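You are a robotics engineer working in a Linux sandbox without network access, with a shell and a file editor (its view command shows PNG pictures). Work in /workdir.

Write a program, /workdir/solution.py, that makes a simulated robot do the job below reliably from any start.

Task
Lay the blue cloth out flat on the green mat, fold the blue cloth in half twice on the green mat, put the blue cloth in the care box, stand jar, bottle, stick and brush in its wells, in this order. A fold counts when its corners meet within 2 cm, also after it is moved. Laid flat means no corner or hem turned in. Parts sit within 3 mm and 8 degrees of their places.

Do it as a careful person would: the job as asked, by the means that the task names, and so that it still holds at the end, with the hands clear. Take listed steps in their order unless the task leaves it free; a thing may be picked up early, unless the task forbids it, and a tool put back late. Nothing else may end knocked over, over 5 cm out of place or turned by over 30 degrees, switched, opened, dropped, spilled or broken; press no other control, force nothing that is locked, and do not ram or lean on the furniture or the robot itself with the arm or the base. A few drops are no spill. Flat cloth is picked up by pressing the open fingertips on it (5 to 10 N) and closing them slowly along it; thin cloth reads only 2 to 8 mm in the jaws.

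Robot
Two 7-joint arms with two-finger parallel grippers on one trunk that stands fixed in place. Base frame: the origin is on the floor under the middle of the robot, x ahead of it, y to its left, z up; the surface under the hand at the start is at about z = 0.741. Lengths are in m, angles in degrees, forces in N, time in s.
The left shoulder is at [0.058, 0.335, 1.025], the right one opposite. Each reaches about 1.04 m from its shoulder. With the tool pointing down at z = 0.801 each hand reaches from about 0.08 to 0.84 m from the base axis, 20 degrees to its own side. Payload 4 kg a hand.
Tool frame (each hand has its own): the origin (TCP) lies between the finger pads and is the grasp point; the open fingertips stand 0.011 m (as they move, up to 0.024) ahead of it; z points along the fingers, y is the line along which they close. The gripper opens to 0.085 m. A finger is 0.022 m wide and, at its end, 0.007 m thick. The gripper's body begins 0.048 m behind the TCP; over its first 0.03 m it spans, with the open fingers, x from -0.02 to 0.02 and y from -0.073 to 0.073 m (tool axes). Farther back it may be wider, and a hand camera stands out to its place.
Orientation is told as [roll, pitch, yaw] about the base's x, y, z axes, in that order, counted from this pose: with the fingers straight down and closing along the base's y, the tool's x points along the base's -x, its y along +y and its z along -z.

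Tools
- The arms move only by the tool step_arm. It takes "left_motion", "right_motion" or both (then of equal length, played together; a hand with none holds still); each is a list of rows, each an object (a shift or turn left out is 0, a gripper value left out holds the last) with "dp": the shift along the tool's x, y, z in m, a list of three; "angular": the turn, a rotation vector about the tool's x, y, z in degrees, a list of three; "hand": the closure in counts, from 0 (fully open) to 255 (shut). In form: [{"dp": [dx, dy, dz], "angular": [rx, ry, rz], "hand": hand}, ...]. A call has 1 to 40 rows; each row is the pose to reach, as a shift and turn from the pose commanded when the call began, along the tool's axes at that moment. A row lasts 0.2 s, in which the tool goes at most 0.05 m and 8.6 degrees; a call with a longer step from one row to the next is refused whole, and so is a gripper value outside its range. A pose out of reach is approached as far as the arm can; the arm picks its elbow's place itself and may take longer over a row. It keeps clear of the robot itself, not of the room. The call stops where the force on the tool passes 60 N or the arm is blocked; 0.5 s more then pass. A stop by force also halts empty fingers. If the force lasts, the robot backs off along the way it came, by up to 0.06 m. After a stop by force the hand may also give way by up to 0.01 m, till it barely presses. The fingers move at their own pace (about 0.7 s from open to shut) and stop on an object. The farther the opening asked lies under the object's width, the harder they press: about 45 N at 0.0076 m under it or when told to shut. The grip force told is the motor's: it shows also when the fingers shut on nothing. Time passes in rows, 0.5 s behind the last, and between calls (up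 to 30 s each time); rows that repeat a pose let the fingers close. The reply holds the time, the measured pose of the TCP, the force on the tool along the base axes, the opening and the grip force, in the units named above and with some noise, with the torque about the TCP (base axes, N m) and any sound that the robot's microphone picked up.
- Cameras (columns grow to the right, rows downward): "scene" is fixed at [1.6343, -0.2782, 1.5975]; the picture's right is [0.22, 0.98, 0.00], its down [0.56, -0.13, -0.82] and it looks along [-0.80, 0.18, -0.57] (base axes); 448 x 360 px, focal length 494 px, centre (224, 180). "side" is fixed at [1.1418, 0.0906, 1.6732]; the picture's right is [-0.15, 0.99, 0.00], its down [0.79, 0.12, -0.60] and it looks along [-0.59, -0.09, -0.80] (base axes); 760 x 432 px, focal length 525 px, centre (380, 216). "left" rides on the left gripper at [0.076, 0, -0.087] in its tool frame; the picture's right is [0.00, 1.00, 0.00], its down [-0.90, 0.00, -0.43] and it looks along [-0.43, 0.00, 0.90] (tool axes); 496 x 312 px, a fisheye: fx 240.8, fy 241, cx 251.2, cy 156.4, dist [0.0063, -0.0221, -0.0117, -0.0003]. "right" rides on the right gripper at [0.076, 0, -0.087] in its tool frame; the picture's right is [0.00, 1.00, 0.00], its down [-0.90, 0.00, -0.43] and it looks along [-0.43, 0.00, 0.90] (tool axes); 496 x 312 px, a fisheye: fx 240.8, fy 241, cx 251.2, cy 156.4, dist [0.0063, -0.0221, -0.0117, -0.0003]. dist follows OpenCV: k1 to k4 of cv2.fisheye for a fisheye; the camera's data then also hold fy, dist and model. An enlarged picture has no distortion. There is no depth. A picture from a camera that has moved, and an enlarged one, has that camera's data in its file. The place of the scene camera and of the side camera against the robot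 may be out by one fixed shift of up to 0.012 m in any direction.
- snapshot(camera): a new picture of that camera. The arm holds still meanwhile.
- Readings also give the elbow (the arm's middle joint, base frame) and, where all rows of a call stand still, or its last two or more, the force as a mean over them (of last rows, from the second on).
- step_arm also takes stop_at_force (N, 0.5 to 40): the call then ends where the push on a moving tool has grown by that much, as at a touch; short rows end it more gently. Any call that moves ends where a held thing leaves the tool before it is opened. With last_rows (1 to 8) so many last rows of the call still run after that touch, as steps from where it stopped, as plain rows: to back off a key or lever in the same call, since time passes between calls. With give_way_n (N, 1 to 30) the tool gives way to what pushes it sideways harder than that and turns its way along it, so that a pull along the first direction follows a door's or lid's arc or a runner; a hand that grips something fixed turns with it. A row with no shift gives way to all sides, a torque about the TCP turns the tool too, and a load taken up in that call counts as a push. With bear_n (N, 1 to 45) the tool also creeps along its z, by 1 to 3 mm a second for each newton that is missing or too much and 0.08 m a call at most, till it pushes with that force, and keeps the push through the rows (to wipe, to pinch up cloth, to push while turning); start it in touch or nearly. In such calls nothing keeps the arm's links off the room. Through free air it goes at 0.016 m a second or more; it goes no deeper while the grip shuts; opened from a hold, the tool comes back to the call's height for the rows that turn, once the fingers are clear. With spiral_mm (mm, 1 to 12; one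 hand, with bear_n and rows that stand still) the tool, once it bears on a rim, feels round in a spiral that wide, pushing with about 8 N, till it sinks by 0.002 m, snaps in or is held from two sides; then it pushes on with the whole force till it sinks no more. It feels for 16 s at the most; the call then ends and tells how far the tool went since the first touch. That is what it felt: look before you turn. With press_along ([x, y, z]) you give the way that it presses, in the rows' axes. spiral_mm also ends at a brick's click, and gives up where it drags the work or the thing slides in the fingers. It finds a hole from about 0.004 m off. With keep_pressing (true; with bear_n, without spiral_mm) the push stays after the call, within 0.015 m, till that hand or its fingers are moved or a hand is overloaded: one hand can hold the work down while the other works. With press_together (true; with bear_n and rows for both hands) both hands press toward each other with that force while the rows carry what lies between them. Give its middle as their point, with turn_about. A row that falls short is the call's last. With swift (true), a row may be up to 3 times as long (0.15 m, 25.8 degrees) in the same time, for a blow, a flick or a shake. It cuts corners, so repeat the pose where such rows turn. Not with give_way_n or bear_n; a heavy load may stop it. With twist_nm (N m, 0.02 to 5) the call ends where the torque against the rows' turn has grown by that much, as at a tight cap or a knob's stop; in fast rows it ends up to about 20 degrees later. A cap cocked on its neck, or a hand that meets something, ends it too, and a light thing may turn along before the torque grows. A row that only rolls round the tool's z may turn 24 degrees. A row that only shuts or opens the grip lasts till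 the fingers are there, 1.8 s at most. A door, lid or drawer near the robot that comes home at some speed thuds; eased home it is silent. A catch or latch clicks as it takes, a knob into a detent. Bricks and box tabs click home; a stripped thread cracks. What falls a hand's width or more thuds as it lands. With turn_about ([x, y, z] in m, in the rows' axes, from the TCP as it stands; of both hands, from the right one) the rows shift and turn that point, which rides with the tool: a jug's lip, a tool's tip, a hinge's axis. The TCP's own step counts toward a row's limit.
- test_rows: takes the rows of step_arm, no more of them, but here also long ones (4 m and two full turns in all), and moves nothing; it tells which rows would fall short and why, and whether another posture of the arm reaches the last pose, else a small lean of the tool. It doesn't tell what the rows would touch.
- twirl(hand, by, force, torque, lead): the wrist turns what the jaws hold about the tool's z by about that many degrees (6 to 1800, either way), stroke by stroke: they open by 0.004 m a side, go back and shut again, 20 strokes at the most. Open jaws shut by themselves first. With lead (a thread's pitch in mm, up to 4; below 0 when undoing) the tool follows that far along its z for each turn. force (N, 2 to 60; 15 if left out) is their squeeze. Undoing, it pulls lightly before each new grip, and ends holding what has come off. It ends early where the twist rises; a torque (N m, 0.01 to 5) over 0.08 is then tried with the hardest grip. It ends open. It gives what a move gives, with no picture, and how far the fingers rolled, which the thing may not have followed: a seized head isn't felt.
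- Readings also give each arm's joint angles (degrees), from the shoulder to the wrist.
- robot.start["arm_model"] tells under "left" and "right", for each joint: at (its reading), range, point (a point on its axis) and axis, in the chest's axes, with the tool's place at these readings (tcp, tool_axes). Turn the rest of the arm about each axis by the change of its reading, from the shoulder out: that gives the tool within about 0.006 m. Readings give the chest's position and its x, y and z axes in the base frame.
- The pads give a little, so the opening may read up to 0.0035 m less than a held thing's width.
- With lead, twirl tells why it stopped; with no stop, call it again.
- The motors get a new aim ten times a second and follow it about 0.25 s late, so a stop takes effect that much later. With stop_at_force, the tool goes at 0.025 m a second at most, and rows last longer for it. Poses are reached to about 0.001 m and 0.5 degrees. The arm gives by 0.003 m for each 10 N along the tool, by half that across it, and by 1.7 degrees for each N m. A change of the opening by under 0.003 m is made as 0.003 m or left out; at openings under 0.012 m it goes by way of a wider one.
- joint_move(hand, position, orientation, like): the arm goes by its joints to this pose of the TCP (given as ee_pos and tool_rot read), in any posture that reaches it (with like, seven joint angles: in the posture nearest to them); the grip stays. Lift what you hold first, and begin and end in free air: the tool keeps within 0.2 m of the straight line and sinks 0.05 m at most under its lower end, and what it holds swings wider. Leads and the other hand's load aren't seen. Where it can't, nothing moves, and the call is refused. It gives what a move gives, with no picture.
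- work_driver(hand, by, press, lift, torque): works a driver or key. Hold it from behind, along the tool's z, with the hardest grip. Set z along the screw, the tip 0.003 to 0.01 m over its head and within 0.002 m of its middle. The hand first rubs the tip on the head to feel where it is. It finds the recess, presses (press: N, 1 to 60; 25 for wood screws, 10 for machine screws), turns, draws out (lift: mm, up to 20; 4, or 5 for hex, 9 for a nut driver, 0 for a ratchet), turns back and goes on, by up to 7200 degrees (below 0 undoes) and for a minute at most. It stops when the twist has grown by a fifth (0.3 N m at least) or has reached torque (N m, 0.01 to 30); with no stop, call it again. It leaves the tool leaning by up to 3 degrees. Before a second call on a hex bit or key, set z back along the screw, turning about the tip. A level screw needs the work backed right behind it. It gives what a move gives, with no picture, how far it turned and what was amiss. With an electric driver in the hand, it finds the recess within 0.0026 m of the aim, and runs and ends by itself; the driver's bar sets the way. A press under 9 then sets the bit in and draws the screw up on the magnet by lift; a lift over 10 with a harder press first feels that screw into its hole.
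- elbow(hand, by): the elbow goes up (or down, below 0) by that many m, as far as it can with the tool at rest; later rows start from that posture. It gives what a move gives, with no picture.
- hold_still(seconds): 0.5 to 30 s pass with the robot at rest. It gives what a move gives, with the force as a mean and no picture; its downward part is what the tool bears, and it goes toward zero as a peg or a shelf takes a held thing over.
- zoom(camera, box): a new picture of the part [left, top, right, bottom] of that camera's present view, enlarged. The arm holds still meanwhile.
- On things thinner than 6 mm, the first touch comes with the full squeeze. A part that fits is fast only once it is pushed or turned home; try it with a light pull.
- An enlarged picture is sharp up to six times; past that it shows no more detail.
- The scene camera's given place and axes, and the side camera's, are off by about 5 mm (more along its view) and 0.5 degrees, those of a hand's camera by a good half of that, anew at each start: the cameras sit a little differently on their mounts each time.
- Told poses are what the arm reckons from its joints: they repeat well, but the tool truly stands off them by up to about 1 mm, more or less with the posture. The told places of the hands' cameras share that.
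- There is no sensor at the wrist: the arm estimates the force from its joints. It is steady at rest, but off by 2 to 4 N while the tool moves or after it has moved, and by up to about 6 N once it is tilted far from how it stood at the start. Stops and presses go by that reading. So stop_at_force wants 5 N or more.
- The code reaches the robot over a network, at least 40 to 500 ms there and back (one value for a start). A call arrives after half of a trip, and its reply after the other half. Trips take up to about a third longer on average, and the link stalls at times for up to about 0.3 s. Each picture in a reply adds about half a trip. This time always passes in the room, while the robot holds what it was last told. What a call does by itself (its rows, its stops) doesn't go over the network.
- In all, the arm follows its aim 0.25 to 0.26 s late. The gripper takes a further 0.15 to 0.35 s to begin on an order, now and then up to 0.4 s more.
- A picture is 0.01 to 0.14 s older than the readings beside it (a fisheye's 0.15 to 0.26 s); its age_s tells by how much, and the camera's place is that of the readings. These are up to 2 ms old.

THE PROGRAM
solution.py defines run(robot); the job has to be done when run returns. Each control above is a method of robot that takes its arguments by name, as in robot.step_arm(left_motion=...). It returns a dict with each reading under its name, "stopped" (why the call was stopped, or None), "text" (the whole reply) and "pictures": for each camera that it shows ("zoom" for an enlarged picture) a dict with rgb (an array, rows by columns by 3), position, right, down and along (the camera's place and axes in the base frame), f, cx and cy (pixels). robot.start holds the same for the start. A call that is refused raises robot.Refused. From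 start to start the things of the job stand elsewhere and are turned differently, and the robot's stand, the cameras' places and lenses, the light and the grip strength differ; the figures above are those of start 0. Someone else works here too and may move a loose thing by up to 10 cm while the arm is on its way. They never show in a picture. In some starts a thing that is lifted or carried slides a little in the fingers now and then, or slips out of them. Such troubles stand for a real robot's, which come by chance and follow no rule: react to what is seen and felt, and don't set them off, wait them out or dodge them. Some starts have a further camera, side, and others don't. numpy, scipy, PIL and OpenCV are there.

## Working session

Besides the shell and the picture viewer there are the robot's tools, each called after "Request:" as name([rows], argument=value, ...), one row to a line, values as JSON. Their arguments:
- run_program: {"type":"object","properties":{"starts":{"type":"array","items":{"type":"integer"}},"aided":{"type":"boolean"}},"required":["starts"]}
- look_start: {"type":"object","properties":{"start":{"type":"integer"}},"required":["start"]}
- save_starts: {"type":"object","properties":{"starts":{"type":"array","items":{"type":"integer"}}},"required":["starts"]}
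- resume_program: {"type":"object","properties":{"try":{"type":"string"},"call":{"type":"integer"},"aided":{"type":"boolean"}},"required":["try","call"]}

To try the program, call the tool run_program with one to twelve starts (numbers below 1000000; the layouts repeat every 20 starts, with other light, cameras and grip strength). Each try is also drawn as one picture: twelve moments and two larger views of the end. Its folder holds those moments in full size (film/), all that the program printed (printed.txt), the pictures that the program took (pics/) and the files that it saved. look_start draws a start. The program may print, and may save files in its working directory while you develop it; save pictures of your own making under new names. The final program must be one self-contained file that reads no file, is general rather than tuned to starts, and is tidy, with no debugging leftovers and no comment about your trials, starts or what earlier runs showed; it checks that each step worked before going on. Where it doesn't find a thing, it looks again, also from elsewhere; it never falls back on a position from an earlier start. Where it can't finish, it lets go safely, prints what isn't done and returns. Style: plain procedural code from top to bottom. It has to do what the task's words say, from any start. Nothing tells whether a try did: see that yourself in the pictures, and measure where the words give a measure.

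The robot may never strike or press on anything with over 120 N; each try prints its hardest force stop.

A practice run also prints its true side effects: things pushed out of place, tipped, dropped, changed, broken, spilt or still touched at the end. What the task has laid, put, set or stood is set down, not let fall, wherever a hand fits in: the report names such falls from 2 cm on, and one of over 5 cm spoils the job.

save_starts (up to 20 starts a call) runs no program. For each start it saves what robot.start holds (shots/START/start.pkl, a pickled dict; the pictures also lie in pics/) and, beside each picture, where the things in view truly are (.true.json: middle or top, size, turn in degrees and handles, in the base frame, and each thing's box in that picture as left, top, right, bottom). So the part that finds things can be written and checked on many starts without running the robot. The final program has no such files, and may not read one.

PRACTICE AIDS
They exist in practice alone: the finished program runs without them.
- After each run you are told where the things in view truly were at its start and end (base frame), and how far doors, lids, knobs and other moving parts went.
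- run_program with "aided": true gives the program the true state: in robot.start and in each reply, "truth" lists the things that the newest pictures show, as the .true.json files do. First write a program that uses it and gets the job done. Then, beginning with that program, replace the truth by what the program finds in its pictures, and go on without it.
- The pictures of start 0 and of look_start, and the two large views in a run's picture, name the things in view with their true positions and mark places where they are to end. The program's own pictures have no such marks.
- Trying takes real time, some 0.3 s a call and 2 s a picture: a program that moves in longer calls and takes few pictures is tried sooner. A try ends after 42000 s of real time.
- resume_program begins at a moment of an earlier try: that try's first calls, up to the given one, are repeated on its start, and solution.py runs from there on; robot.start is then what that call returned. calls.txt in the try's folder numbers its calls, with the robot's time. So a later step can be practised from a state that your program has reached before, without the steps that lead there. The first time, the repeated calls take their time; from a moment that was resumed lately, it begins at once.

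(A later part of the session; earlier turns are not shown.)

```bash
cd /workdir; cat src/f_fold.py; cat dev/u14.py
```

```text
# ---------------------------------------------------------------- folding

def facing(cloth, way=0):
    """The cloth's corners as seen along this way: near right, far right, far left, near left."""
    corners = quadrangle(cloth)
    return np.roll(corners, -np.argmin(corners @ unit(way + 45)), 0)


def slip_off(way, depth):
    """Open the leaning fingers a little and draw them off the crease."""
    set_grip(HANDS, 0.022)
    move({hand: [reaching(hand, pose(hand)[:3] + [*back * way, rise], pose(hand)[3], pose(hand)[4:] * share)
                 for back, rise, share in ((depth + 0.015, 0.02, 1), (depth + 0.02, 0.08, 0.5))] for hand in HANDS}, speed=0.1)


def fold_once(cloth):
    """Lift the flat cloth by its middle line and lay it down double."""
    corners = facing(cloth)
    longest = norm(corners - np.roll(corners, 1, 0)).max()
    ends = {}
    for hand, (near, far) in {LEFT: corners[[3, 2]], RIGHT: corners[[0, 1]]}.items():
        slack = longest - norm(far - near)                  # it lies behind the hem by which the cloth was hung
        ends[hand] = (near + far) / 2 + slack / 2 * state['hung by'] + [0.002 + 0.002 * SIGN[hand], 0]
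    line, empty = angle(ends[LEFT] - ends[RIGHT]), HANDS
    for inset in (0.017, 0.022, 0.028):
        if empty:
            pinch({hand: touch_pose(hand, ends[hand] - SIGN[hand] * inset * unit(line), line - 90 + 90 * SIGN[hand])
                   for hand in empty})
            empty = [hand for hand in HANDS if not holding(hand)]
    if empty:
        return False
    hold = grasp()
    half = np.mean([norm(corners[1] - corners[0]), norm(corners[2] - corners[3])]) / 2
    spot = on_mat([0.5, -0.15], [0.115, 0.04])
    foot, length = spot + [half / 2, 0], half - PINCH / 2
    state['cloth'] = spot
    if not (carry(hold, (hold['middle'], length + 0.03, 0)) and swing(hold, foot + [0.03, 0], length + 0.025, 90)
            and lay(hold, foot, unit(180), length, 0.015, lean=32)):
        return False
    slip_off(unit(180), 0.02)
    return True


def hem_below(hem, out, asides):
    """Where the right hand sees the cloth end on the table, on lines so far beside this point of a hem.

    None if it sees bare mat up to its fingers.
    """
    offsets = np.linspace(-0.035, 0.035, 71)
    strip = hem + offsets[:, None, None] * out + np.array(asides)[:, None] * square_to(out)
    peek('tag', 'under')
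    rows = blue(plan(close_up(RIGHT, above(hem), 0.06), strip)).mean(1) > 0.7
    return hem + offsets[rows].max() * out if rows.sum() > 3 else None


def take_hems(crease, hem, line):
    """Pinch both hems of the doubled cloth with the right hand; tells whether it has them.

    A plain pinch takes the upper layer alone. So that is first slid back a little, while the left hand pins the
    crease. The fingers then come down aslant, with only their outer edges on the bared strip of the lower layer.
    """
    out = unit(line)
    pin = {LEFT: touch_pose(LEFT, crease + 0.018 * out, line, lean=28)}
    for attempt in range(4):
        if not land({**pin, RIGHT: touch_pose(RIGHT, hem - (PAD + 0.002) * out, line)}, PINCH):
            break
        pin, start, back = {}, pose(RIGHT), 0.015 + 0.002 * attempt
        bear({LEFT: [pose(LEFT)] * 5, RIGHT: [shifted(start, *(-share * back * out)) for share in (0.3, 0.7, 1, 1, 1)]},
             None, 5)
        go(RIGHT, raised(RIGHT, pose(RIGHT), 0.02), reaching(RIGHT, above(hem - 0.015 * out, 0.05), line, -15 * out),
           speed=0.1, settle=2)
        seen = hem_below(hem, out, [-0.027, -0.022, 0.022, 0.027])
        if seen is None:
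            break
        hem, followed = seen, (hem - seen) @ out
        peek('say', 'followed', followed)
        if followed > back - 0.008:
            continue
        if not land({RIGHT: touch_pose(RIGHT, hem - (PAD - 0.001) * out, line, lean=-20)}, PINCH):
            break
        peek('heel', above(hem), 0.05, RIGHT)
        gather([RIGHT])
        low = pose(RIGHT)
        go(RIGHT, shifted(low, *(-0.002 * out), 0.025), speed=0.1, settle=2)
        seen = hem_below(hem, out, [-0.006, 0, 0.006])
        peek('say', 'under', low[4:], seen is None or (seen - hem) @ out, reading(RIGHT, 'grip_width'))
        go(RIGHT, shifted(low, 0, 0, 0.002), speed=0.1)
        if holding(RIGHT) and (seen is None or (hem - seen) @ out > 0.016):
            return True
        press([RIGHT], 5)
        knead(np.linspace(0.013, PINCH + 0.01, 7), {RIGHT: np.zeros((7, 2))}, 5)
    return False


def lift_double(cloth):
    """Take the doubled cloth by the middle of its hems and of its crease; gives the hold, or None."""
    corners = facing(cloth)
    crease, hem = corners[[0, 3]].mean(0), corners[1:3].mean(0)
    line = angle(corners[2] - corners[1] + corners[3] - corners[0]) - 90
    if not take_hems(crease, hem, line):
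        return None
    press([LEFT])
    gather([LEFT])
    lift([LEFT], 0.02)
    for inset in (0.015, 0.022):
        if not holding(LEFT):
            pinch({LEFT: touch_pose(LEFT, crease + inset * unit(line), line, lean=25)})
    peek('say', 'double', reading(LEFT, 'grip_width'), reading(RIGHT, 'grip_width'))
    return grasp(keep_lean=True) if held(HANDS) else None


def fold_twice(cloth):
    """Lift the doubled cloth by both ends of its short middle line and lay it down in four layers."""
    corners = facing(cloth)
    hold = lift_double(cloth)
    if hold is None:
        return False
    half = np.mean([norm(corners[2] - corners[1]), norm(corners[3] - corners[0])]) / 2
    spot, way, drag = on_mat([0.6, 0], [0.045, 0.04]), unit(225), 0.045
    foot, length = spot - (half / 2 + drag) * way, half - PINCH / 2
    state['cloth'] = spot
    if not (carry(hold, (hold['middle'], length + 0.035, 0), speed=0.1)
            and swing(hold, foot - 0.02 * way, length + 0.02, 135)):
        return False
    peek('say', 'level', hang_truth(hold))
    if not lay(hold, foot, way, length, 0.018, lean=32, drag=drag):
        return False
    slip_off(way, 0.04)
    return True


def inner_hem(pic, corner, side, inward):
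    """Distance and slope, against one side of a corner, of the innermost hem that shows as a dark line."""
    depths, runs = np.arange(-0.006, 0.056, 0.0005), np.arange(0.02, 0.07, 0.001)
    slopes, dark = np.linspace(-0.24, 0.24, 17), []
    for slope in slopes:
        strip = plan(pic, corner + depths[:, None, None] * inward + runs[:, None] * (side + slope * inward))
        shade = ndimage.gaussian_filter(np.log(strip[..., 2] + 10), (1.5, 3))
        groove = np.minimum(np.roll(shade, 6, 0), np.roll(shade, -6, 0)) - shade
        on_cloth = ndimage.minimum_filter1d(blue(strip), 15, axis=0, mode='constant')
        dark.append(np.clip(groove * on_cloth, -0.02, 0.02).mean(1))
    best = np.max(dark, 0)
    found = np.nonzero((best > 0.006 + 0.1 * depths) & (best == ndimage.maximum_filter1d(best, 13)))[0]
    return (depths[found[-1]], slopes[np.argmax(dark, 0)[found[-1]]]) if len(found) else (0, 0)


def top_corner(pic, corners, k):
    """The top layer's corner at an open corner of the folded cloth, and the way from it to the lower ones."""
    sides = np.array([along(corners[j] - corners[k]) for j in (k - 1, k + 1)])
    (a, m), (b, n) = inner_hem(pic, corners[k], *sides), inner_hem(pic, corners[k], *sides[::-1])
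    gap = -np.linalg.solve([[-m, 1], [1, -n]], [a, b]) @ sides
    return corners[k] - gap, gap


def square_up(cloth, times, way):
    """Slide the top layer till its corners lie on the others; gives the cloth then and how far they are off."""
    for attempt in range(4):
        corners = facing(cloth, way)
        seen = [top_corner(cloth['pic'], corners, k) for k in ((1, 2) if times == 1 else (1,))]
        top, gap = max(seen, key=lambda corner: norm(corner[1]))
        peek('say', 'top', gap, cloth_truth(), corner_truth(way))
        if norm(gap) < 0.014 + 0.002 * attempt or attempt == 3:
            break
        place = well_inside(cloth, top + 0.032 * along(cloth['middle'] - top), 0.02)
        hand = nearer_hand(place)
        travel({other_than(hand): rest_pose(other_than(hand))})
        if not slide(hand, place, gap - 0.004 * along(gap), 0.02, 4):
            break
        cloth = look_at_cloth(radius=0.21 if times == 1 else 0.16)
    return cloth, norm(gap)


def tow(start, heading, goal, way, trail):
    """Places and headings of a hand that tows a thing, trailing by so much, round a smooth bend to the goal."""
    first, last = start - trail * heading, goal - trail * way
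    pull = 0.4 * norm(last - first)
    t = np.linspace(0, 1, 12)[:, None]
    a, b = first + pull * heading, last - pull * way
    track = (1 - t) ** 3 * first + 3 * t * (1 - t) * ((1 - t) * a + t * b) + t ** 3 * last
    tangents = (1 - t) ** 2 * (a - first) + 2 * t * (1 - t) * (b - a) + t ** 2 * (last - b)
    return track + trail * tangents / norm(tangents)[:, None], angle(tangents.T)


def stow_cloth(cloth, attempt):
    """Take the folded cloth by the middle of its last crease and draw it over the box's side into its compartment."""
    corners = facing(cloth, 45)
    crease = corners[[0, 3]].mean(0)
    inward = along(corners[1:3].mean(0) - crease)
    if not nip(RIGHT, crease, inward, angle(inward) - 90, 7 + 3 * (attempt % 3)):
        return False
    middle, out = compartment()
    way = -square_to(out)
    places, headings = tow(pose(RIGHT)[:2], -inward, middle - 0.135 * way, way, 0.09)
    heights = np.interp(np.linspace(0, 1, len(places)), [0, 0.2, 0.6, 1], [0.008, 0.04, 0.045, 0.08])
    go(RIGHT, *[reaching(RIGHT, above(place, height), heading + 90)
                for place, height, heading in zip(places, heights, headings)], speed=0.07, spin=25)
    peek('tow', above(pose(RIGHT)), 0.18)
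    if not holding(RIGHT):
        return False
    raise_elbows([RIGHT])
    note_wells(snapshot(RIGHT), middle - 0.14 * out, 0.2)
    middle, out = compartment()
    way = -square_to(out)
    profile = ((-0.11, 0.08), (-0.04, 0.08), (0.025, 0.05), (0.056, 0.02), (0.064, BOX_FLOOR + 0.005))
    go(RIGHT, *[reaching(RIGHT, above(middle + ahead * way, height), angle(out)) for ahead, height in profile], speed=0.06)
    peek('towed', above(middle), 0.15)
    widths = np.r_[np.linspace(0.013, 0.024, 3), 0.024, 0.024]
    step({RIGHT: [shifted(pose(RIGHT), *(0.3 * w * way)) for w in np.r_[0, widths[:-1]]]}, {RIGHT: widths})
    lift([RIGHT], 0.08)
    state['cloth'] = middle
    return True
PATIENCE=260
def nip_v(v,crease,inward):
    draw,dip,force={'A':(0.007,3,6),'B':(0.011,3,6),'C':(0.009,0,8)}[v]; width=0.04
    q = touch_pose(RIGHT, crease + 0.012 * inward, angle(inward)-90, width)
    if q is None or not land({RIGHT: shifted(q, 0, 0, 0, 0, *(dip * inward))}, width): return False
    z=tool(RIGHT)[0][2]; start=pose(RIGHT)
    bear({RIGHT: [shifted(start, *(share * draw * inward)) for share in (0.3, 0.7, 1, 1, 1)]}, None, force)
    peek('say','DRAWN',v,round(1000*(pose(RIGHT)-start)[:2]@inward,1),cloth_truth(),corner_truth(45))
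    peek('heel', above(crease+0.015*inward), 0.05, RIGHT)
    widths = np.r_[np.linspace(width, 0.013, 5)[1:], 0, 0, 0]; start=pose(RIGHT)
    knead(widths, {RIGHT: np.outer((width - np.maximum(widths,0.004)) / 2 * 1.1, inward)}, force)
    if reading(RIGHT, 'grip_width') > 0.012: knead([0.013, 0, 0], {RIGHT: np.zeros((3, 2))})
    peek('say','NIP',v,reading(RIGHT,'grip_width'),round(1000*(tool(RIGHT)[0][2]-z),1),round(1000*(pose(RIGHT)-start)[:2]@inward,1),cloth_truth(),corner_truth(45))
    peek('heel', above(crease+0.03*inward), 0.05, RIGHT)
    return holding(RIGHT)
def trial(cloth,v):
    corners = facing(cloth, 45); crease = corners[[0, 3]].mean(0); inward = along(corners[1:3].mean(0) - crease)
    peek('say','BEFORE',v,cloth_truth(),corner_truth(45))
    if nip_v(v,crease,inward):
        q=pose(RIGHT); at=lambda s,h: reaching(RIGHT,above(q[:2]-s*inward,h),q[3])
        go(RIGHT,at(0.0,0.01),at(0.015,0.04),at(0.02,0.075),speed=0.07,spin=25)
        peek('up_'+v,above(crease+0.05*inward,0.03),0.11)
        peek('say','UP',v,reading(RIGHT,'grip_width'),cloth_truth(),corner_truth(45))
        go(RIGHT,at(0.04,0.05),at(0.055,0.02),at(0.062,0.005),speed=0.06)
        widths = np.r_[np.linspace(0.013, 0.024, 3), 0.024, 0.024]
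        step({RIGHT: [shifted(pose(RIGHT), *(-0.3 * w * inward*(v!='along'))) for w in np.r_[0, widths[:-1]]]}, {RIGHT: widths})
        lift([RIGHT], 0.08); state['cloth']=cloth['middle']-0.04*inward
    let_go(); cloth=look_at_cloth(radius=0.15)
    peek('say','AFTER',v,cloth_truth(),corner_truth(45))
    peek('say','top',top_corner(cloth['pic'],facing(cloth,45),1)[1],cloth_truth(),corner_truth(45))
    return cloth
def job():
    survey_mat(); survey_box(); find_cloth()
    cloth=spread_cloth(); peek('say','FLAT',cloth_truth())
    for times,fold in ((1,fold_once),(2,fold_twice)):
        for again in range(2):
            fold(cloth); let_go(); cloth=look_at_cloth(radius=(0.21,0.15)[times-1])
            peek('cloth',cloth); peek('say','FOLDS',times,cloth_truth())
            if not folded(cloth,times-1): break
        if not folded(cloth,times,0.04): return
        peek('say','top',top_corner(cloth['pic'],facing(cloth,45*(times-1)),1)[1],cloth_truth(),corner_truth(45*(times-1)))
    names='ABC'; k=which()
    for i in range(3):
        if not folded(cloth,2,0.045): return
        cloth=trial(cloth,names[(k+i*(1+k//3%2))%3])
def run(robot):
    begin(Logged(robot))
    try: job()
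    except Exception as e:
        import traceback; print('CRASH',state['now']['time'],traceback.format_exc()[-300:])
```

```bash
cd /workdir; cat src/b_survey.py src/c_outline.py src/d_handle.py
```

```text
# ---------------------------------------------------------------- the mat and the cameras' mounts

MAT_GREEN = np.array([86, 124, 99])         # the hand cameras' colours are scaled to show the mat so


def begin(robot):
    state.update(robot=robot, now=robot.start, table=0.741, chest=np.array(robot.start['chest position']),
                 lens={hand: robot.start['pictures'][hand] for hand in HANDS},
                 mount={hand: np.zeros(6) for hand in HANDS}, balance={hand: 1 for hand in HANDS},
                 mat=np.zeros(2), things={}, done=[])


def find_mat(pics):
    """Middle, turn and half side of the mat, from whatever the pictures show of it."""
    places = grid([0.6, 0], 0.7, 0.004)
    mask = largest(np.any([green(plan(pic, places)) for pic in pics], axis=0))
    if mask.sum() * 0.004 ** 2 < 0.08:
        return None
    middle, sides, turn = cv2.minAreaRect(places[mask].astype(np.float32))
    return np.array([*middle, (turn + 45) % 90 - 45, np.mean(sides) / 2])


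def mat_edges(pic, mat, margin):
    """Rays to the points where the picture shows the mat's green next to bare wood, and the side of each."""
    rays, sides = [], []
    offsets = np.linspace(-margin, margin, 49)
    for side in (-1, 0, 1):
        out = unit(mat[2] + 90 * side)
        line = mat[:2] + out * mat[3] + np.outer(np.linspace(-0.93, 0.93, 60) * mat[3], square_to(out))
        strips = plan(pic, line[:, None] + offsets[:, None] * out)
        inner, outer = strips[:, :8].mean(1), strips[:, -8:].mean(1)
        step_colour = inner - outer
        share = np.einsum('ijk,ik->ij', strips - outer[:, None], step_colour) / (norm(step_colour) ** 2 + 1)[:, None]
        good = green(inner) & (outer[:, 0] > 1.1 * outer[:, 1]) & (outer[:, 1] > outer[:, 2]) & (outer[:, 0] > 50)
        good &= np.abs(np.diff(ndimage.uniform_filter1d(share, 5, axis=1), axis=1)).sum(1) < 1.6
        edge = line + np.outer((np.clip(share, 0, 1).mean(1) * 2 - 1) * margin, out)
        rays += [above(p) - pic['position'] for p in edge[good]]
        sides += [side] * int(good.sum())
    return np.reshape(rays, (-1, 3)), np.array(sides, int)


def fit_mounts(views, mat):
    """Find the mat and the errors of the hand cameras' mounts that make all views of its edges agree."""
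    spread = np.r_[[0.003] * 3, [0.006] * 3]
    x = np.r_[mat, state['table'], np.zeros(12)]
    for margin in (0.02, 0.01):
        seen = []
        for hand, pic in views:
            error = x[5:11] if hand == LEFT else x[11:]
            rays, sides = mat_edges(corrected(pic, error), x[:4], margin)
            seen.append((hand, pic, Rotation.from_rotvec(-pic['axes'] @ error[3:]).apply(rays), sides))

        def misfit(x):
            parts = [(x[5:] / np.tile(spread, 2)), [(x[4] - state['table']) / 0.002]]
            for hand, pic, rays, sides in seen:
                error = x[5:11] if hand == LEFT else x[11:]
                eye = pic['position'] + pic['axes'] @ error[:3]
                rays = Rotation.from_rotvec(pic['axes'] @ error[3:]).apply(rays)
                points = eye[:2] + rays[:, :2] * ((x[4] - eye[2]) / rays[:, 2:])
                off = np.sum((points - x[:2]) * unit(x[2] + 90 * sides).T, 1) - x[3]
                parts.append(0.6 * np.arcsinh(off / (0.0004 + 0.002 * norm(rays))))
            return np.concatenate(parts)

        if sum(len(sides) for *_, sides in seen) < 150:
            return None
        x = least_squares(misfit, x, x_scale=np.r_[0.003, 0.003, 0.3, 0.003, 0.003, spread, spread]).x
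    return x


def survey_mat():
    """Find the mat, then look at it from three sides with each hand to learn how their cameras sit."""
    pics = list(state['now']['pictures'].values())
    mat = find_mat([state['now']['pictures']['scene']])
    if mat is None:
        travel({hand: rest_pose(hand) for hand in HANDS}, settle=1)
        mat = find_mat(pics + [snapshot(camera) for camera in ('scene', *HANDS)])
    if mat is None:
        raise Trouble('the mat was not found')
    state['mat'], views = mat[:2], []
    for heading, ahead, aside, height in ((-90, -0.06, 0.17, 0.28), (0, -0.17, 0.2, 0.13), (90, -0.04, 0.17, 0.3)):
        travel({hand: reaching(hand, above(mat[:2] + [ahead, aside * SIGN[hand]], height), heading * SIGN[hand])
                for hand in HANDS}, settle=2, height=0.13)
        views += [(hand, snapshot(hand)) for hand in HANDS]
    mat = find_mat([pic for _, pic in views])
    fit = None if mat is None else fit_mounts(views, mat)
    if fit is None:
        raise Trouble("the mat's edges were not seen")
    state.update({'mat': fit[:2], 'mat size': fit[3], 'table': fit[4], 'mount': {LEFT: fit[5:11], RIGHT: fit[11:]}})

    for hand in HANDS:
        seen = np.vstack([pic['rgb'][green(pic['rgb'])] for camera, pic in views if camera == hand])
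        state['balance'][hand] = MAT_GREEN / np.median(seen, axis=0)

# ---------------------------------------------------------------- seeing the cloth

PITCH = 0.0015          # of the cloth's plan views
SPACING = 0.004         # of the points on its outline
HEM = 0.31              # rough length of a hem


def cloth_in(pic, centre, half=0.36):
    """The cloth's middle, area and outline (counterclockwise) in a picture, and whether all of it shows."""
    places = grid(centre, half, PITCH)
    view = plan(pic, places)
    mask = largest(blue(view))
    if mask.sum() * PITCH ** 2 < 0.004:
        return None
    border = max(cv2.findContours(mask.astype(np.uint8), cv2.RETR_EXTERNAL, cv2.CHAIN_APPROX_NONE)[0], key=len)[:, 0]
    line = ndimage.gaussian_filter1d(places[border[:, 1], border[:, 0]], 1.2, axis=0, mode='wrap')
    if np.sum(line[:, 0] * np.roll(line[:, 1], -1) - line[:, 1] * np.roll(line[:, 0], -1)) < 0:
        line = line[::-1]
    line = np.vstack([line, line[:1]])
    run = np.r_[0, np.cumsum(norm(np.diff(line, axis=0)))]
    marks = np.linspace(0, run[-1], int(run[-1] / SPACING), endpoint=False)
    seen = ndimage.binary_erosion(view.sum(-1) > 0, iterations=4)
    return {'middle': places[mask].mean(0), 'area': mask.sum() * PITCH ** 2, 'whole': not (mask & ~seen).any(),
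            'outline': np.stack([np.interp(marks, run, line[:, k]) for k in (0, 1)], 1), 'pic': pic,
            'depth': ndimage.distance_transform_edt(mask) * PITCH, 'origin': places[0, 0]}


def inside(cloth, points):
    """How far these points lie inside the cloth's outline."""
    cells = (np.asarray(points) - cloth['origin']) / PITCH
    return ndimage.map_coordinates(cloth['depth'], np.moveaxis(cells, -1, 0), order=1)


def turning(outline, reach):
    """The angle by which the outline turns left at each point, judged from so many points on either side."""
    return wrap(angle((np.roll(outline, -reach, 0) - outline).T) - angle((outline - np.roll(outline, reach, 0)).T))


def sharpest(turn, least):
    """The points at which an outline turns most, and by at least so much."""
    return np.nonzero((turn > least) & (turn == ndimage.maximum_filter1d(turn, 11, mode='wrap')))[0]


def hems(cloth):
    """Stretches of the outline that may be a hem between two corners, the likeliest first."""
    outline = cloth['outline']
    count = len(outline)
    turn = turning(outline, 5)
    inward = unit(angle((np.roll(outline, -5, 0) - np.roll(outline, 5, 0)).T) + 90).T
    thin = inside(cloth, outline + 0.05 * inward) < 0.03
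    notches = sharpest(-turn, 15)
    corners = {i: min(turn[i], 85, 190 - turn[i]) / 85 for i in sharpest(turn, 35)}
    starts = {**{(i + 4) % count: 0.4 for i in notches}, **corners}
    ends = {**{(i - 4) % count: 0.4 for i in notches}, **corners}
    found = []
    for i, first in starts.items():
        for j, last in ends.items():
            between = np.arange(i, i + (j - i) % count + 1) % count
            length = len(between) * SPACING
            if 0.12 < length < 0.46 and norm(outline[i] - outline[j]) > 0.1:
                bends = turn[between[7:-7]]
                flaws = max(bends.max() - 30, 0) / 130 + max(-bends.min() - 12, 0) / 45 + 2 * thin[between[7:-7]].mean()
                misfit = max((HEM - 0.02 - length) / 0.12, (length - HEM - 0.02) / 0.05, 0)
                found.append((first + last - flaws - misfit + 3 * min(length - HEM, 0), outline[between]))
    return sorted(found, key=lambda hem: -hem[0])


def quadrangle(cloth):
    """Corners (counterclockwise) of the four straight lines that fit the outline."""
    outline = cloth['outline']
    middle, sides, turn = cv2.minAreaRect(outline.astype(np.float32))
    lines = []
    for k in range(4):
        out = unit(turn + 90 * k)
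        u, v = (outline - middle) @ square_to(out), (outline - middle) @ out
        part = np.abs(u) / sides[1 - k % 2] < 0.87 * v / sides[k % 2]
        weights = np.ones(part.sum())
        for _ in range(6):
            fit = np.polyfit(u[part], v[part], 1, w=weights)
            weights = 1 / np.hypot(v[part] - np.polyval(fit, u[part]), 0.002)
        normal = out - fit[0] * square_to(out)
        lines.append([*normal, fit[1] + normal @ middle])
    lines = np.array(lines)
    return np.array([np.linalg.solve(lines[[k - 1, k], :2], lines[[k - 1, k], 2]) for k in range(4)])


def missing(cloth):
    """How far the cloth stays from each corner of its quadrangle."""
    return norm(quadrangle(cloth)[:, None] - cloth['outline']).min(1)


def threads(cloth):
    """Lines across the cloth along its weave: how much shorter each is than on a flat square, and its two ends."""
    corners, share = quadrangle(cloth), np.linspace(0, 1, 9)[:, None, None]
    ends = np.vstack([corners[[0, 3]] * (1 - share) + corners[[1, 2]] * share,
                      corners[[0, 1]] * (1 - share) + corners[[3, 2]] * share])
    ends = cloth['outline'][np.argmin(norm(ends[:, :, None] - cloth['outline']), -1)]
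    lengths = norm(ends[:, 0] - ends[:, 1])
    return np.clip(np.percentile(lengths, 80), HEM, 1.05 * HEM) - lengths, ends


def lies_flat(cloth, tolerance):
    """Whether the cloth lies on the mat as a full square, with no corner or hem turned in."""
    return (cloth['area'] > 0.98 * HEM ** 2 and threads(cloth)[0].max() < tolerance and missing(cloth).max() < 0.011
            and np.abs(cloth['outline'] - state['mat']).max() < state['mat size'])


def damage(cloth, hem):
    """How far the corners at this hem's ends are out of true, once the cloth lies nearly open."""
    if cloth['area'] < 0.8 * HEM ** 2:
        return 0
    corners = quadrangle(cloth)
    faults = missing(cloth) + 0.001 * np.abs(turning(corners, 1) - 90)
    return sum(faults[np.argmin(norm(corners - end))] for end in hem[[0, -1]])


def look_at_cloth(hand=None, radius=0.25):
    """Look down on the cloth, from wherever it takes to see all of it. With a hand given, the other stays put."""
    best = None
    for attempt in range(4):
        centre = state['cloth']
        eye = hand or nearer_hand(centre)
        view = look_pose(eye, above(centre), min(radius * 1.9 + 0.03 * attempt, 0.52))
        goals = {eye: view} if hand else {**{other: rest_pose(other) for other in HANDS}, eye: view}
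        travel(goals, grip={other: FULL for other in goals}, settle=1)
        cloth = cloth_in(close_up(eye, above(centre), radius * (1 + 0.15 * attempt)), centre)
        if cloth and cloth['whole'] and norm(cloth['outline'] - centre).max() < 1.25 * radius * (1 + 0.15 * attempt):
            state['cloth'] = cloth['middle']
            return cloth
        best = cloth or best
        cloth = cloth_in(snapshot(eye), centre, 0.6) or cloth_in(snapshot('scene'), state['mat'], 0.6)
        if cloth:
            state['cloth'] = cloth['middle']
    if best is None:
        raise Trouble('the cloth was not found')
    return best


def find_cloth():
    """Take down roughly where the cloth lies, looking round the table if the fixed camera does not show it."""
    cloth = cloth_in(snapshot('scene'), state['mat'], 0.6)
    for attempt in range(12):
        if cloth:
            state['cloth'] = cloth['middle']
            return
        cloth = cloth_in(*look_round(state['mat'], attempt))
    raise Trouble('the cloth was not found')


def pleat_on(cloth, tip, out):
    """How far behind this point of a hem the picture shows the inner edge of a pleat."""
    depths = np.arange(0.008, 0.13, 0.001)
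    strip = tip - depths[:, None, None] * out + np.linspace(-0.02, 0.02, 21)[:, None] * square_to(out)
    shade = np.where(inside(cloth, strip) > 0.004, np.log(plan(cloth['pic'], strip).sum(-1) + 10), np.nan)
    steps = np.nan_to_num(np.diff(shade, axis=0)).mean(1)
    edges = np.abs(ndimage.gaussian_filter1d(steps, 2))
    return depths[np.nonzero(edges >= 0.6 * edges.max())[0][-1]]

# ---------------------------------------------------------------- handling the cloth

PAD = 0.011             # half the width of a finger
PINCH = 0.04            # opening from which flat cloth is gathered


def touch_pose(hand, place, heading, width=PINCH, lean=0):
    """Pose with both open fingertips on the table round the place; None where no lean along the heading reaches it.

    A lean that is asked for points the fingers away from the shoulder.
    """
    outward = 1 if abs(wrap(heading - bearing(hand, place))) < 90 else -1
    for extra in sorted(range(-25, 46), key=abs):
        slope = outward * (lean + extra)
        q = make_pose(hand, above(place, PAD * abs(np.sin(np.radians(slope)))), heading, slope * unit(heading))
        q = backed(q, tips_ahead(width) - TIP)
        if within_reach(hand, q):
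            return q
    return None


def corner_pose(hand, cloth, corner, heading=None):
    """Pose nearest to a corner in which both fingertips come down on the cloth."""
    heading = bearing(hand, corner) if heading is None else heading
    rough = touch_pose(hand, corner, heading)
    heel = 0 if rough is None else np.clip(rough[4:] @ unit(heading) / 8, -1, 1) * 0.004
    pads = [(s * 0.007 - heel) * unit(heading) + t * (PINCH / 2 + 0.012) * unit(heading + 90)
            for s in (-1, 1) for t in (-1, 1)]
    places = grid(corner, 0.09, 0.002).reshape(-1, 2)
    shortfall = np.maximum(0.006 - inside(cloth, places[:, None] + pads).min(1), 0)
    return touch_pose(hand, places[np.argmin(norm(places - corner) + 30 * shortfall)], heading)


def well_inside(cloth, place, depth):
    """The nearest place that lies so far inside the cloth's outline."""
    places = grid(place, 0.06, 0.002).reshape(-1, 2)
    return places[np.argmin(norm(places - place) + 30 * np.maximum(depth - inside(cloth, places), 0))]


def bear(paths, widths, force, **options):
    """Follow the paths while pressing on the table."""
    if len(paths) == 1:
        options['press_along'] = (-tool(next(iter(paths)))[1][2]).tolist()
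    reply = step(paths, widths, bear_n=force, **options)
    peek(reply)


def press(hands, force=8, **options):
    bear({hand: [pose(hand)] * 3 for hand in hands}, None, force, **options)


def land(poses, width):
    """Bring the fingertips down at this opening and press them on the cloth; tells whether they got there."""
    if any(q is None for q in poses.values()):
        return False
    grip, hovers = {hand: width for hand in poses}, {hand: raised(hand, q, 0.045) for hand, q in poses.items()}
    nearer = min(poses, key=lambda hand: poses[hand][0])
    if np.ptp([q[0] for q in poses.values()]) > max(0.1, 1.5 * np.ptp([q[1] for q in poses.values()])):
        other = other_than(nearer)
        aside = reaching(other, above(poses[other][:2] + [0, 0.25 * SIGN[other]], 0.2), poses[other][3])
        travel({nearer: hovers[nearer], other: aside}, grip=grip)
    if not travel(hovers, grip=grip):
        return False
    raise_elbows(poses)
    close = {hand: [backed(q, 0.006) if len(poses) > 1 else shifted(q, 0, 0, 0.006)] for hand, q in poses.items()}
    if not move(close, speed=0.1, grip=grip):
        return False
    press(poses)
    return True


def slide(hand, place, shift, width, force):
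    """Press the fingertips on the cloth and slide them by so much; tells whether they got there."""
    q = touch_pose(hand, place, bearing(hand, place), width)
    if q is None or not land({hand: shifted(q, 0, 0, ground(place))}, width):
        return False
    shares = np.r_[np.linspace(0, 1, int(norm(shift) / 0.008) + 4)[1:], 1, 1]
    bear({hand: [shifted(pose(hand), *(share * shift)) for share in shares]}, None, force)
    lift([hand], 0.06)
    return True


def knead(widths, shifts, force=8):
    """Work the pressing fingers through these openings while each hand slides through its list of shifts."""
    jog = 0.0008 * (np.arange(40) % 2)                  # rows that only work the grip would be slow
    paths = {hand: [shifted(shifted(pose(hand), *shift), tiny) for shift, tiny in zip(way, jog)]
             for hand, way in shifts.items()}
    bear(paths, widths if isinstance(widths, dict) else {hand: widths for hand in shifts}, force)


def gather(hands, width=PINCH, sweep=(0, 0), force=8):
    """Close the pressing fingers slowly, so that the cloth rises between them, while the pose changes by the sweep."""
    widths = np.r_[np.linspace(width, 0.013, int(width / 0.0075))[1:], 0, 0, 0]
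    way = np.outer(1 - np.r_[width, widths[:-1]] / width, sweep)
    knead(widths, {hand: way for hand in hands}, force)
    if max(reading(hand, 'grip_width') for hand in hands) > 0.012:
        knead([0.013, 0, 0], {hand: np.zeros((3, 2)) for hand in hands})


def held(hands):
    return all(holding(hand) for hand in hands)


def pinch(poses, width=PINCH):
    """Pinch up the uppermost layer at these poses; tells whether every hand has it."""
    if not land(poses, width):
        return False
    gather(poses, width)
    lift(poses, 0.02)
    peek('say', 'pinch', *[(hand[0], reading(hand, 'grip_width'), reading(hand, 'grip_force')) for hand in poses])
    return held(poses)


def nip(hand, edge, inward, heading, dip):
    """Pin the cloth inside its edge with one finger and sweep all layers up against it with the other.

    The hand dips the sweeping finger, which would else ride over the edge.
    """
    q = touch_pose(hand, edge + 0.01 * inward, heading)
    if q is None or not land({hand: shifted(q, 0, 0, 0, 0, *(dip * inward))}, PINCH):
        return False
    gather([hand], sweep=np.r_[0.017 * inward, 0, 0, 6 * inward])
    peek('say', 'nip', reading(hand, 'grip_width'))
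    return holding(hand)


def let_go():
    """Set down whatever a hand holds of the cloth, and lift both hands clear."""
    full = [hand for hand in HANDS if reading(hand, 'grip_width') < 0.012]
    low = [hand for hand in HANDS if hand in full or pose(hand)[2] < state['table'] + 0.06]
    laden = [hand for hand in full if holding(hand)]
    if len(laden) == 1 and pose(laden[0])[2] > state['table'] + 0.1:
        hand, other = laden[0], other_than(laden[0])
        travel({other: rest_pose(other)}, grip={other: FULL})
        go(hand, *[reaching(hand, above(state['mat'] + [0, SIGN[hand] * aside], height), pose(hand)[3])
                   for aside, height in ((-0.1, 0.3), (0.12, 0.05))], speed=0.15)
        low = full = laden
    if full:
        move({hand: [reaching(hand, above(pose(hand), 0.012), pose(hand)[3], pose(hand)[4:])] for hand in full},
             speed=0.12)
        set_grip(full, 0.03)
    if low:
        lift(low, 0.07)


def grasp(keep_lean=False):
    """How the hands stand on the line from the right to the left one: middle, direction and each hand's seat."""
    tips = np.array([pose(hand)[:2] for hand in HANDS])
    line = 90 + wrap(angle(tips[0] - tips[1]) - 90)
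    seats = {hand: [(tip - tips.mean(0)) @ unit(line), pose(hand)[3] - line, keep_lean * pose(hand)[4:] @ unit(line)]
             for hand, tip in zip(HANDS, tips)}
    return {'middle': tips.mean(0), 'line': line, 'seats': seats}


def carry(hold, *stations, speed=0.13, settle=0):
    """Move the holding hands as one through stations of middle, height and lean; tells whether they still hold."""
    ways = {hand: [reaching(hand, above(middle + offset * unit(hold['line']), height), hold['line'] + heading,
                            own * unit(hold['line']) + lean) for middle, height, lean in stations]
            for hand, (offset, heading, own) in hold['seats'].items()}
    hold['middle'] = stations[-1][0]
    move(ways, speed=speed, spin=30, settle=settle)
    return held(ways)


def swing(hold, middle, height, line):
    """Carry the hanging cloth to a place, turning it on the way; tells whether the hands still hold."""
    count = int(abs(line - hold['line']) / 12) + 1
    rise = pose(next(iter(hold['seats'])))[2] - state['table']
    course = np.linspace([*hold['middle'], rise, hold['line']], [*middle, height, line], count + 1)[1:]
    ways = {hand: [reaching(hand, above(at[:2] + offset * unit(at[3]), at[2]), at[3] + heading, own * unit(at[3]))
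                   for at in course] for hand, (offset, heading, own) in hold['seats'].items()}
    hold.update(middle=np.array(middle), line=line)
    move(ways, speed=0.14, spin=30, settle=2)
    return held(ways)


def tauten(hold, span):
    """Draw the hands apart till the cloth between them is just taut, to this span at the most."""
    line = unit(hold['line'])
    slack = span - (pose(LEFT) - pose(RIGHT))[:2] @ line
    if slack > 0.003:
        taut = not go(LEFT, shifted(pose(LEFT), *(slack * line)), speed=0.05, stop_at_force=5)
        half = (pose(LEFT) - pose(RIGHT))[:2] @ line / 2 - 0.004 * taut
        hold['middle'] = (pose(LEFT) + pose(RIGHT))[:2] / 2
        for hand in HANDS:
            hold['seats'][hand][0] = SIGN[hand] * half
    peek('say', 'taut', slack, 2 * hold['seats'][LEFT][0], reading(LEFT, 'contact_force'), reading(LEFT, 'grip_width'), reading(RIGHT, 'grip_width'))
    return held(HANDS)


def lay(hold, foot, way, length, end, lean=0, drag=0.008):
    """Let the hanging cloth's lower edge touch at the foot, lay the rest down along the way and drag it on a little."""
    profile = [(0.1 * length + 0.6 * drag, length - 0.018, 0), (0.6 * length + 0.7 * drag, 0.55 * length, 0.5),
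               (length + 0.7 * drag - 0.025, max(end, 0.035), 1), (length + drag, end, 1)]
    return carry(hold, *[(foot + way * s, z, -way * lean * share) for s, z, share in profile], speed=0.11)
```

```bash
cd /workdir; cat src/e_spread.py; cat dev/wrap.py; cat dev/u12.py; cat dev/mk.sh; cat tmp/ed.py
```

```text
# ---------------------------------------------------------------- laying the cloth flat

FLAP = 0.056            # the cloth is hung from a ridge so far inside a hem


def on_mat(wish, room):
    """The place nearest to the wished one that lies within so much of the mat's middle."""
    return np.clip(wish, state['mat'] - room, state['mat'] + room)


def edge_pose(hand, cloth, place, outward):
    """Pose that pinches on the line from this place along outward, as near to the cloth's edge as it can."""
    places = place + np.outer(np.arange(0.04, -0.08, -0.002), outward)
    pads = [s * 0.007 * outward + t * (PINCH / 2 + 0.006) * square_to(outward) for s in (-1, 1) for t in (-1, 1)]
    fits = inside(cloth, places[:, None] + pads).min(1) > 0.009
    return touch_pose(hand, places[np.argmax(fits)], angle(outward)) if fits.any() else None


def hem_grip(cloth, hem):
    """Poses that pinch the cloth at both ends of a hem, the way the hem faces once it runs from right to left, and
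    whether the pinches raise one ridge along it; None where the hands cannot take it."""
    near = hem[0, 1] > hem[-1, 1]
    ends = dict(zip(HANDS, hem[[0, -1] if near else [-1, 0]]))
    line = along(ends[LEFT] - ends[RIGHT])
    if abs(angle(line) - 90) > 72 or norm(hem[0] - hem[-1]) > HEM + 0.045:
        return None
    inward = square_to(along(hem[-1] - hem[0]))
    poses = {hand: edge_pose(hand, cloth, end + FLAP * inward, SIGN[hand] * line) for hand, end in ends.items()}
    neat = apart(poses) and norm(hem[0] - hem[-1]) > HEM - 0.07 and all(norm(q[4:]) < 16 for q in poses.values())
    if not neat:
        poses = {hand: corner_pose(hand, cloth, end) for hand, end in ends.items()}
    return (poses, unit(180 * near), neat) if apart(poses) else None


def haul_corner(cloth, rank):
    """A corner of the heap, counted from the one nearest to the mat's middle."""
    corners = [(0, corner) for corner in cloth['outline'][sharpest(turning(cloth['outline'], 5), 45)]]
    corners += [(0.04, end) for _, hem in hems(cloth)[:1] for end in hem[[0, -1]]] or [(0, cloth['outline'][0])]
    return sorted(corners, key=lambda corner: corner[0] + norm(corner[1] - state['mat']))[rank % len(corners)][1]


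def haul(cloth, corner, attempt):
    """Press the fingertips on a corner, or pinch it, and drag the cloth by it along a diagonal of the mat."""
    spot = on_mat([0.5, 0], 0.02)
    start = well_inside(cloth, corner, 0.018 + 0.008 * (attempt % 3 == 1))
    diagonal = np.where(spot > start, 1, -1) / np.sqrt(2)
    goal = spot + 0.205 * diagonal
    bend = goal - 0.65 * norm(goal - start) * unit(angle(diagonal) + 0.3 * wrap(angle(diagonal) - angle(goal - start)))
    t = np.linspace(0, 1, int(norm(goal - start) / 0.016) + 3)[:, None]
    track = (1 - t) ** 2 * start + 2 * t * (1 - t) * bend + t ** 2 * goal
    hand = min(HANDS, key=lambda hand: norm(track - shoulder(hand)[:2]).max())
    travel({other_than(hand): rest_pose(other_than(hand))})
    if attempt % 3 == 2 and pinch({hand: corner_pose(hand, cloth, corner)}):
        go(hand, *[reaching(hand, above(place, 0.015), bearing(hand, place)) for place in track[3:]], speed=0.1)
    elif attempt % 3 < 2 and land({hand: touch_pose(hand, start, bearing(hand, start), 0)}, 0):
        first, last = pose(hand), reaching(hand, above(goal), bearing(hand, goal))
        bear({hand: [np.r_[place, first[2], first[3:] + share * (last - first)[3:]]
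                     for place, share in zip(track, t)][-40:]}, None, 6)
    state['cloth'] = spot


def tug(cloth, hem):
    """Where much is turned under close behind one end of the hem, drag that end outward; tells whether it did."""
    corners, outward = quadrangle(cloth), -square_to(along(hem[-1] - hem[0]))
    k = np.argmin(norm(corners - hem[0]))
    behind = norm(corners[[k - 1, k - 2]] - corners[[k, k - 3]])
    if behind.min() > 0.165 or np.ptp(behind) < 0.05:
        return False
    place = well_inside(cloth, hem[-np.argmin(behind)], 0.022)
    hand = LEFT if place[1] > cloth['middle'][1] else RIGHT
    travel({other_than(hand): rest_pose(other_than(hand))})
    peek('say', 'tug', behind)
    return slide(hand, place, 0.06 * outward, 0.015, 6)


def shake_out(poses, way, neat):
    """Hang the cloth from both ends of a hem and lay it down on the mat, with that hem last."""
    if not pinch(poses):
        return False
    hold, spot = grasp(keep_lean=neat), on_mat([0.5, 0], 0.02)
    depth = FLAP if neat else 0.038
    length, foot = HEM - depth - 0.007, spot - way * (HEM / 2 + 0.018)
    state['cloth'], state['hung by'] = spot, way
    if not (swing(hold, [np.clip(hold['middle'][0], spot[0] - 0.05, spot[0] + 0.1), spot[1]], 0.2, 90)
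            and tauten(hold, HEM - (0.028 if neat else 0.04))
            and carry(hold, (spot - 0.08 * way, length + 0.045, 0), (foot - 0.06 * way, length + 0.025, 0), settle=3)
            and lay(hold, foot, way, length, depth, drag=0)):
        return False
    end, back = hold['middle'], (depth - 0.02) * way
    carry(hold, (end - 0.15 * back, 0.6 * depth, 0), (end - back, 0.012, 0), speed=0.06)
    return True


def spread_fingers(pleats, out):
    """Press the open fingers astride each pleat (its middle, width and slack) and part them; the inner ones stay."""
    width = max(width for _, width, _ in pleats.values())
    heading = {hand: angle(out) + (90 if square_to(out)[1] * SIGN[hand] > 0 else -90) for hand in pleats}
    poses = {hand: touch_pose(hand, place, heading[hand], width, lean=6 * (len(pleats) - 1))
             for hand, (place, _, _) in pleats.items()}
    if len(poses) == 1:
        travel({hand: rest_pose(hand) for hand in HANDS if hand not in poses})
    if not ((len(poses) == 1 or apart(poses)) and land(poses, width)):
        return False
    widths = {hand: np.interp(range(12), [0, 8], [width, min(width + slack + 0.008, FULL)])
              for hand, (_, _, slack) in pleats.items()}
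    opened = {hand: np.r_[width, widths[hand][:-1]] for hand in poses}
    knead(widths, {hand: np.c_[np.outer(gaps - width, out) / 2, tips_ahead(gaps) - tips_ahead(width)]
                   for hand, gaps in opened.items()}, 6)
    lift(poses, 0.05)
    return True


def smooth(cloth, tolerance, way):
    """Open what is left of the pleat behind the hem that faces this way, for as long as that helps."""
    before = np.inf
    for _ in range(7):
        short, ends = threads(cloth)
        half = np.s_[:9] if abs((ends[4, 0] - ends[4, 1]) @ way) > abs((ends[13, 0] - ends[13, 1]) @ way) else np.s_[9:]
        short, tips = short[half], np.array([pair[np.argmax(pair @ way)] for pair in ends[half]])
        if tips[0, 1] < tips[-1, 1]:
            short, tips = short[::-1], tips[::-1]
        peek('say', 'threads', np.round(short * 1000))
        if short.max() < tolerance or short.mean() > before - 0.002 or cloth['area'] < 0.6 * HEM ** 2:
            break
        before, line = short.mean(), along(tips[0] - tips[-1])
        out = square_to(line) * np.sign(square_to(line) @ way)
        tips[[0, -1]] += np.outer([-0.02, 0.02], line)
        first = int(np.argmax(short))
        second = max((k for k in range(9) if abs(k - first) > 3), key=lambda k: short[k])
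        chosen = (2, 6) if short[[2, 6]].min() > tolerance else sorted((first, second)) if short[second] > 0.01 else [first]
        pleats = {}
        for hand, k in zip(HANDS if len(chosen) == 2 or tips[first, 1] > 0 else [RIGHT], chosen):
            inner = pleat_on(cloth, tips[k], out) + 0.004
            outer = max(inner - 0.03 - short[k] / 3, 0.014)
            inner = max(inner, outer + 0.035)
            pleats[hand] = tips[k] - (inner + outer) / 2 * out, inner - outer, short[k]
        peek('say', 'stretch', chosen, [np.round([(tips[k] - p[0]) @ out, p[1]], 3).tolist() for k, p in zip(chosen, pleats.values())])
        if not spread_fingers(pleats, out):
            break
        cloth = look_at_cloth()
        peek('cloth', cloth)
    return cloth


def spread_cloth():
    """Hang the cloth from its best hem, lay it down and smooth it, till it lies flat on the mat."""
    misses, hauls, tugs, last = 0, 0, 0, None
    state['hung by'] = np.zeros(2)
    for attempt in range(30):
        if state['now']['time'] > PATIENCE:
            break
        cloth = look_at_cloth()
        peek('cloth', cloth)
        tolerance = min(0.014 + 0.001 * attempt, 0.021)
        if last is not None and last[1]:
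            cloth = smooth(cloth, tolerance, last[0])
        if lies_flat(cloth, tolerance):
            return cloth
        ranked = sorted(hems(cloth)[:8], key=lambda hem: 8 * damage(cloth, hem[1]) - hem[0])
        grips = [(*grip, hem) for _, hem in ranked for grip in [hem_grip(cloth, hem)] if grip]
        grips.sort(key=lambda grip: last is not None and grip[1] @ last[0] > 0)
        if grips and misses % 4 < 3 and norm(cloth['middle'] - state['mat']) < 0.15 and (hauls > 2 or cloth['area'] > 0.4 * HEM ** 2):
            poses, way, neat, hem = grips[misses // 4 % len(grips)]
            if tugs < hauls and last is None and tug(cloth, hem):
                tugs, last = hauls, (-way, False)
                continue
            peek('say', 'hem', poses[LEFT][:2], poses[RIGHT][:2], way[0], 'neat', neat, misses)
            misses, last = (0, (way, neat)) if shake_out(poses, way, neat) else (misses + 1, None)
        else:
            peek('say', 'haul')
            haul(cloth, haul_corner(cloth, hauls // 3), hauls)
            misses, hauls, last = misses + (misses % 4 == 3), hauls + 1, None
        let_go()
    raise Trouble('the cloth could not be laid flat')

# ---- practice only
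import pickle, sys
LOG=[]; DEV={}
def peek(what,*a):
    if isinstance(what,dict):
        extra={k:v for k,v in what.items() if 'reach' in k or 'sound' in k}
        if (what['stopped'] or extra) and 'as much as was asked' not in str(what['stopped']): print('  !',what['time'],DEV['who'],str(what['stopped'])[:70],str(list(extra.values()))[:130] if extra else '')
    elif what=='say': open('notes.txt','a').write(' '.join(str(np.round(x,4).tolist() if isinstance(x,(np.ndarray,float)) else x) for x in (state['now']['time'],*a))+'\n')
    elif what=='cloth':
        C=quadrangle(a[0]); mm=lambda v:np.round(v*1000).astype(int).tolist(); peek('say','cloth',cloth_truth(),'sides',mm(norm(np.roll(C,-1,0)-C)),'gaps',mm(missing(a[0])),'slack',mm(threads(a[0])[0].max()))
    elif what=='tag': DEV['tag']=a[0]
    elif what=='heel': DEV['tag']=what; close_up(RIGHT,a[0],a[1])
    elif what=='data': LOG.append((a[0],a[1],DEV.get('truth'))); pickle.dump(LOG,open('log.pkl','wb'))
    else:
        P=np.array(a[0],float); rad=a[1] if len(a)>1 else 0.2; cam=a[2] if len(a)>2 else 'scene'
        pic=DEV['pics'].get(cam)
        if not DEV.get('truth'): return
        if cam=='scene' and project(pic,P)[1]>350 and 'side' in DEV['pics']: cam='side'; pic=DEV['pics'][cam]
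        if pic is None: return
        DEV['tag']=what
        if cam in HANDS: call('zoom',camera=cam,box=[180,130,320,270]); return
        uv=project(pic,P); r=pic['f']*rad/np.linalg.norm(P-pic['position']); H,Wd=pic['rgb'].shape[:2]
        try: call('zoom',camera=cam,box=[int(max(0,uv[0]-r)),int(max(0,uv[1]-r)),int(min(Wd,uv[0]+r)),int(min(H,uv[1]+r))])
        except Exception as e: pass
def truth(name): return next((t for t in DEV.get('truth') or [] if t['name']==name),None)
def cloth_truth():
    c=truth('blue cloth')
    if c is None: return None
    C=np.array(c['own_corners']); return (c['lies_open'],np.round(np.linalg.norm(C[:,None]-C[None],axis=2)[np.triu_indices(4,1)]*1000).astype(int).tolist())
class Logged:
    def __init__(s,r):
        s.r=r; s.start=r.start; s.Refused=r.Refused; DEV['truth']=r.start.get('truth'); DEV['pics']=dict(r.start.get('pictures',{})); DEV['n']=0
    def __getattr__(s,name):
        def f(**kw):
            fr=sys._getframe(1); names=[]
            while fr and len(names)<8: names.append(fr.f_code.co_name); fr=fr.f_back
            names=[n for n in names if not n.startswith('<') and n not in('call','step','move','go','travel','snapshot','close_up','peek')]
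            DEV['who']='/'.join(names[:2][::-1]); r=getattr(s.r,name)(**kw); DEV['n']+=1
            if 'truth' in r: DEV['truth']=r['truth']
            if 'right_elbow' in r:
                open('steps.txt','a').write(f"{DEV['n']} {r['time']} {name} {DEV['who']} L{r['left_ee_pos']} {r['left_grip_width']} R{r['right_ee_pos']} {r['right_grip_width']} e{r['right_elbow'][1]} j{[round(x) for x in r['left_joint angles'][:3]+r['right_joint angles'][:3]]} {str(r['stopped'])[:50]} {(truth('blue cloth') or {}).get('own_corners')}\n")
                if state['mat'].any(): DEV['wall']=min(DEV.get('wall',(9,)),(round(float(r['right_elbow'][1]-state['mat'][1]+0.56),3),r['time']))
            if name in('zoom','snapshot'):
                cam=kw['camera']; p=dict(r['pictures']['zoom' if name=='zoom' else cam]); p['rgb']=cv2.imencode('.png',p['rgb'])[1]; p['cam']=cam; p['n']=DEV['n']; p['time']=state['now']['time']
                if cam in HANDS: p['tcp'],p['axes']=tool(cam); p['mount']=state['mount'][cam]; p['width']=reading(cam,'grip_width')
                p['state']=pickle.loads(pickle.dumps({k:v for k,v in state.items() if k not in('robot','now','lens')}))
                LOG.append((DEV.pop('tag',DEV['who']),p,DEV['truth'])); pickle.dump(LOG,open('log.pkl','wb'))
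            return r
        return f
KEYS=[[0.61, 0.0, 0.78, 0.292], [0.61, 0.05, 0.753, 0.34], [0.56, -0.1, 0.689, 0.198], [0.56, -0.05, 0.662, 0.196], [0.61, -0.1, 0.75, 0.194], [0.51, -0.1, 0.675, 0.167], [0.56, -0.1, 0.674, 0.183], [0.61, -0.05, 0.707, 0.236], [0.51, -0.15, 0.659, 0.123], [0.61, -0.15, 0.734, 0.141], [0.71, -0.1, 0.833, 0.165], [0.56, -0.05, 0.699, 0.183], [0.61, 0.0, 0.713, 0.323], [0.61, 0.0, 0.749, 0.252], [0.66, -0.1, 0.784, 0.129], [0.51, 0.0, 0.669, 0.289], [0.51, -0.05, 0.63, 0.254], [0.51, 0.0, 0.613, 0.265], [0.56, -0.1, 0.674, 0.253], [0.66, 0.0, 0.799, 0.238]]
def which():
    T={t['name']:t for t in state['robot'].start['truth']}
    return int(np.argmin(np.linalg.norm(np.array(KEYS)-(T['green mat']['top'][:2]+T['blue cloth']['centre'][:2]),axis=1)))
NAMES={'jar':'polish jar','bottle':'dip bottle','stick':'rouge stick','brush':'dusting brush'}
def off_truth(name,q):
    t=truth(NAMES[name]); return None if t is None else (np.round((np.array(t['centre'][:2])-q[:2])*1000).astype(int).tolist(),t['foot_top_z'][0],t['tilt'])
def well_error(name):
    t=truth('care box')
    return None if t is None else np.round((state['wells'][name]-t['top'][:2]-[-0.14,dict(jar=.07,bottle=.0116,stick=-.0382,brush=-.0828)[name]])*1000,1).tolist()
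def corner_truth(way):
    if truth('blue cloth') is None: return None
    C=np.array(truth('blue cloth')['own_corners'])[:,:2]*1000; return np.round((C-C.mean(0))@np.array([unit(way-90),unit(way)]).T).astype(int).tolist()
def hang_truth(hold):
    if truth('blue cloth') is None: return None
    C=np.array(truth('blue cloth')['own_corners'])-pose(RIGHT)[:3]; u=unit(hold['line'])
    return [[int(1000*v) for v in (c[:2]@u,c[2],c[:2]@square_to(u))] for c in C[[1,0,3,2]]]
_run=run; PATIENCE=450
def run(robot):
    try: _run(Logged(robot))
    except Exception as e:
        import traceback; print('CRASH',state['now']['time'],traceback.format_exc()[-500:])
    print('done',state['done'],'wall',DEV.get('wall'))
#!/bin/bash
# dev/mk.sh devfile : practice build
cd /workdir; cat src/*.py dev/wrap.py $1 > solution.py; python3 -m py_compile solution.py && wc -l solution.py; date
def sub(path, old, new):
    s=open(path).read(); assert s.count(old)==1,(path,old[:60],s.count(old)); open(path,'w').write(s.replace(old,new))
def between(path,a,b,new):
    s=open(path).read(); i=s.index(a); j=s.index(b,i) if b else len(s); open(path,'w').write(s[:i]+new+s[j:])
A,B,C,D,E,F,G,H,I=['/workdir/src/'+n+'.py' for n in 'a_base b_survey c_outline d_handle e_spread f_fold g_discs h_box i_things'.split()]; W='/workdir/dev/wrap.py'
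```

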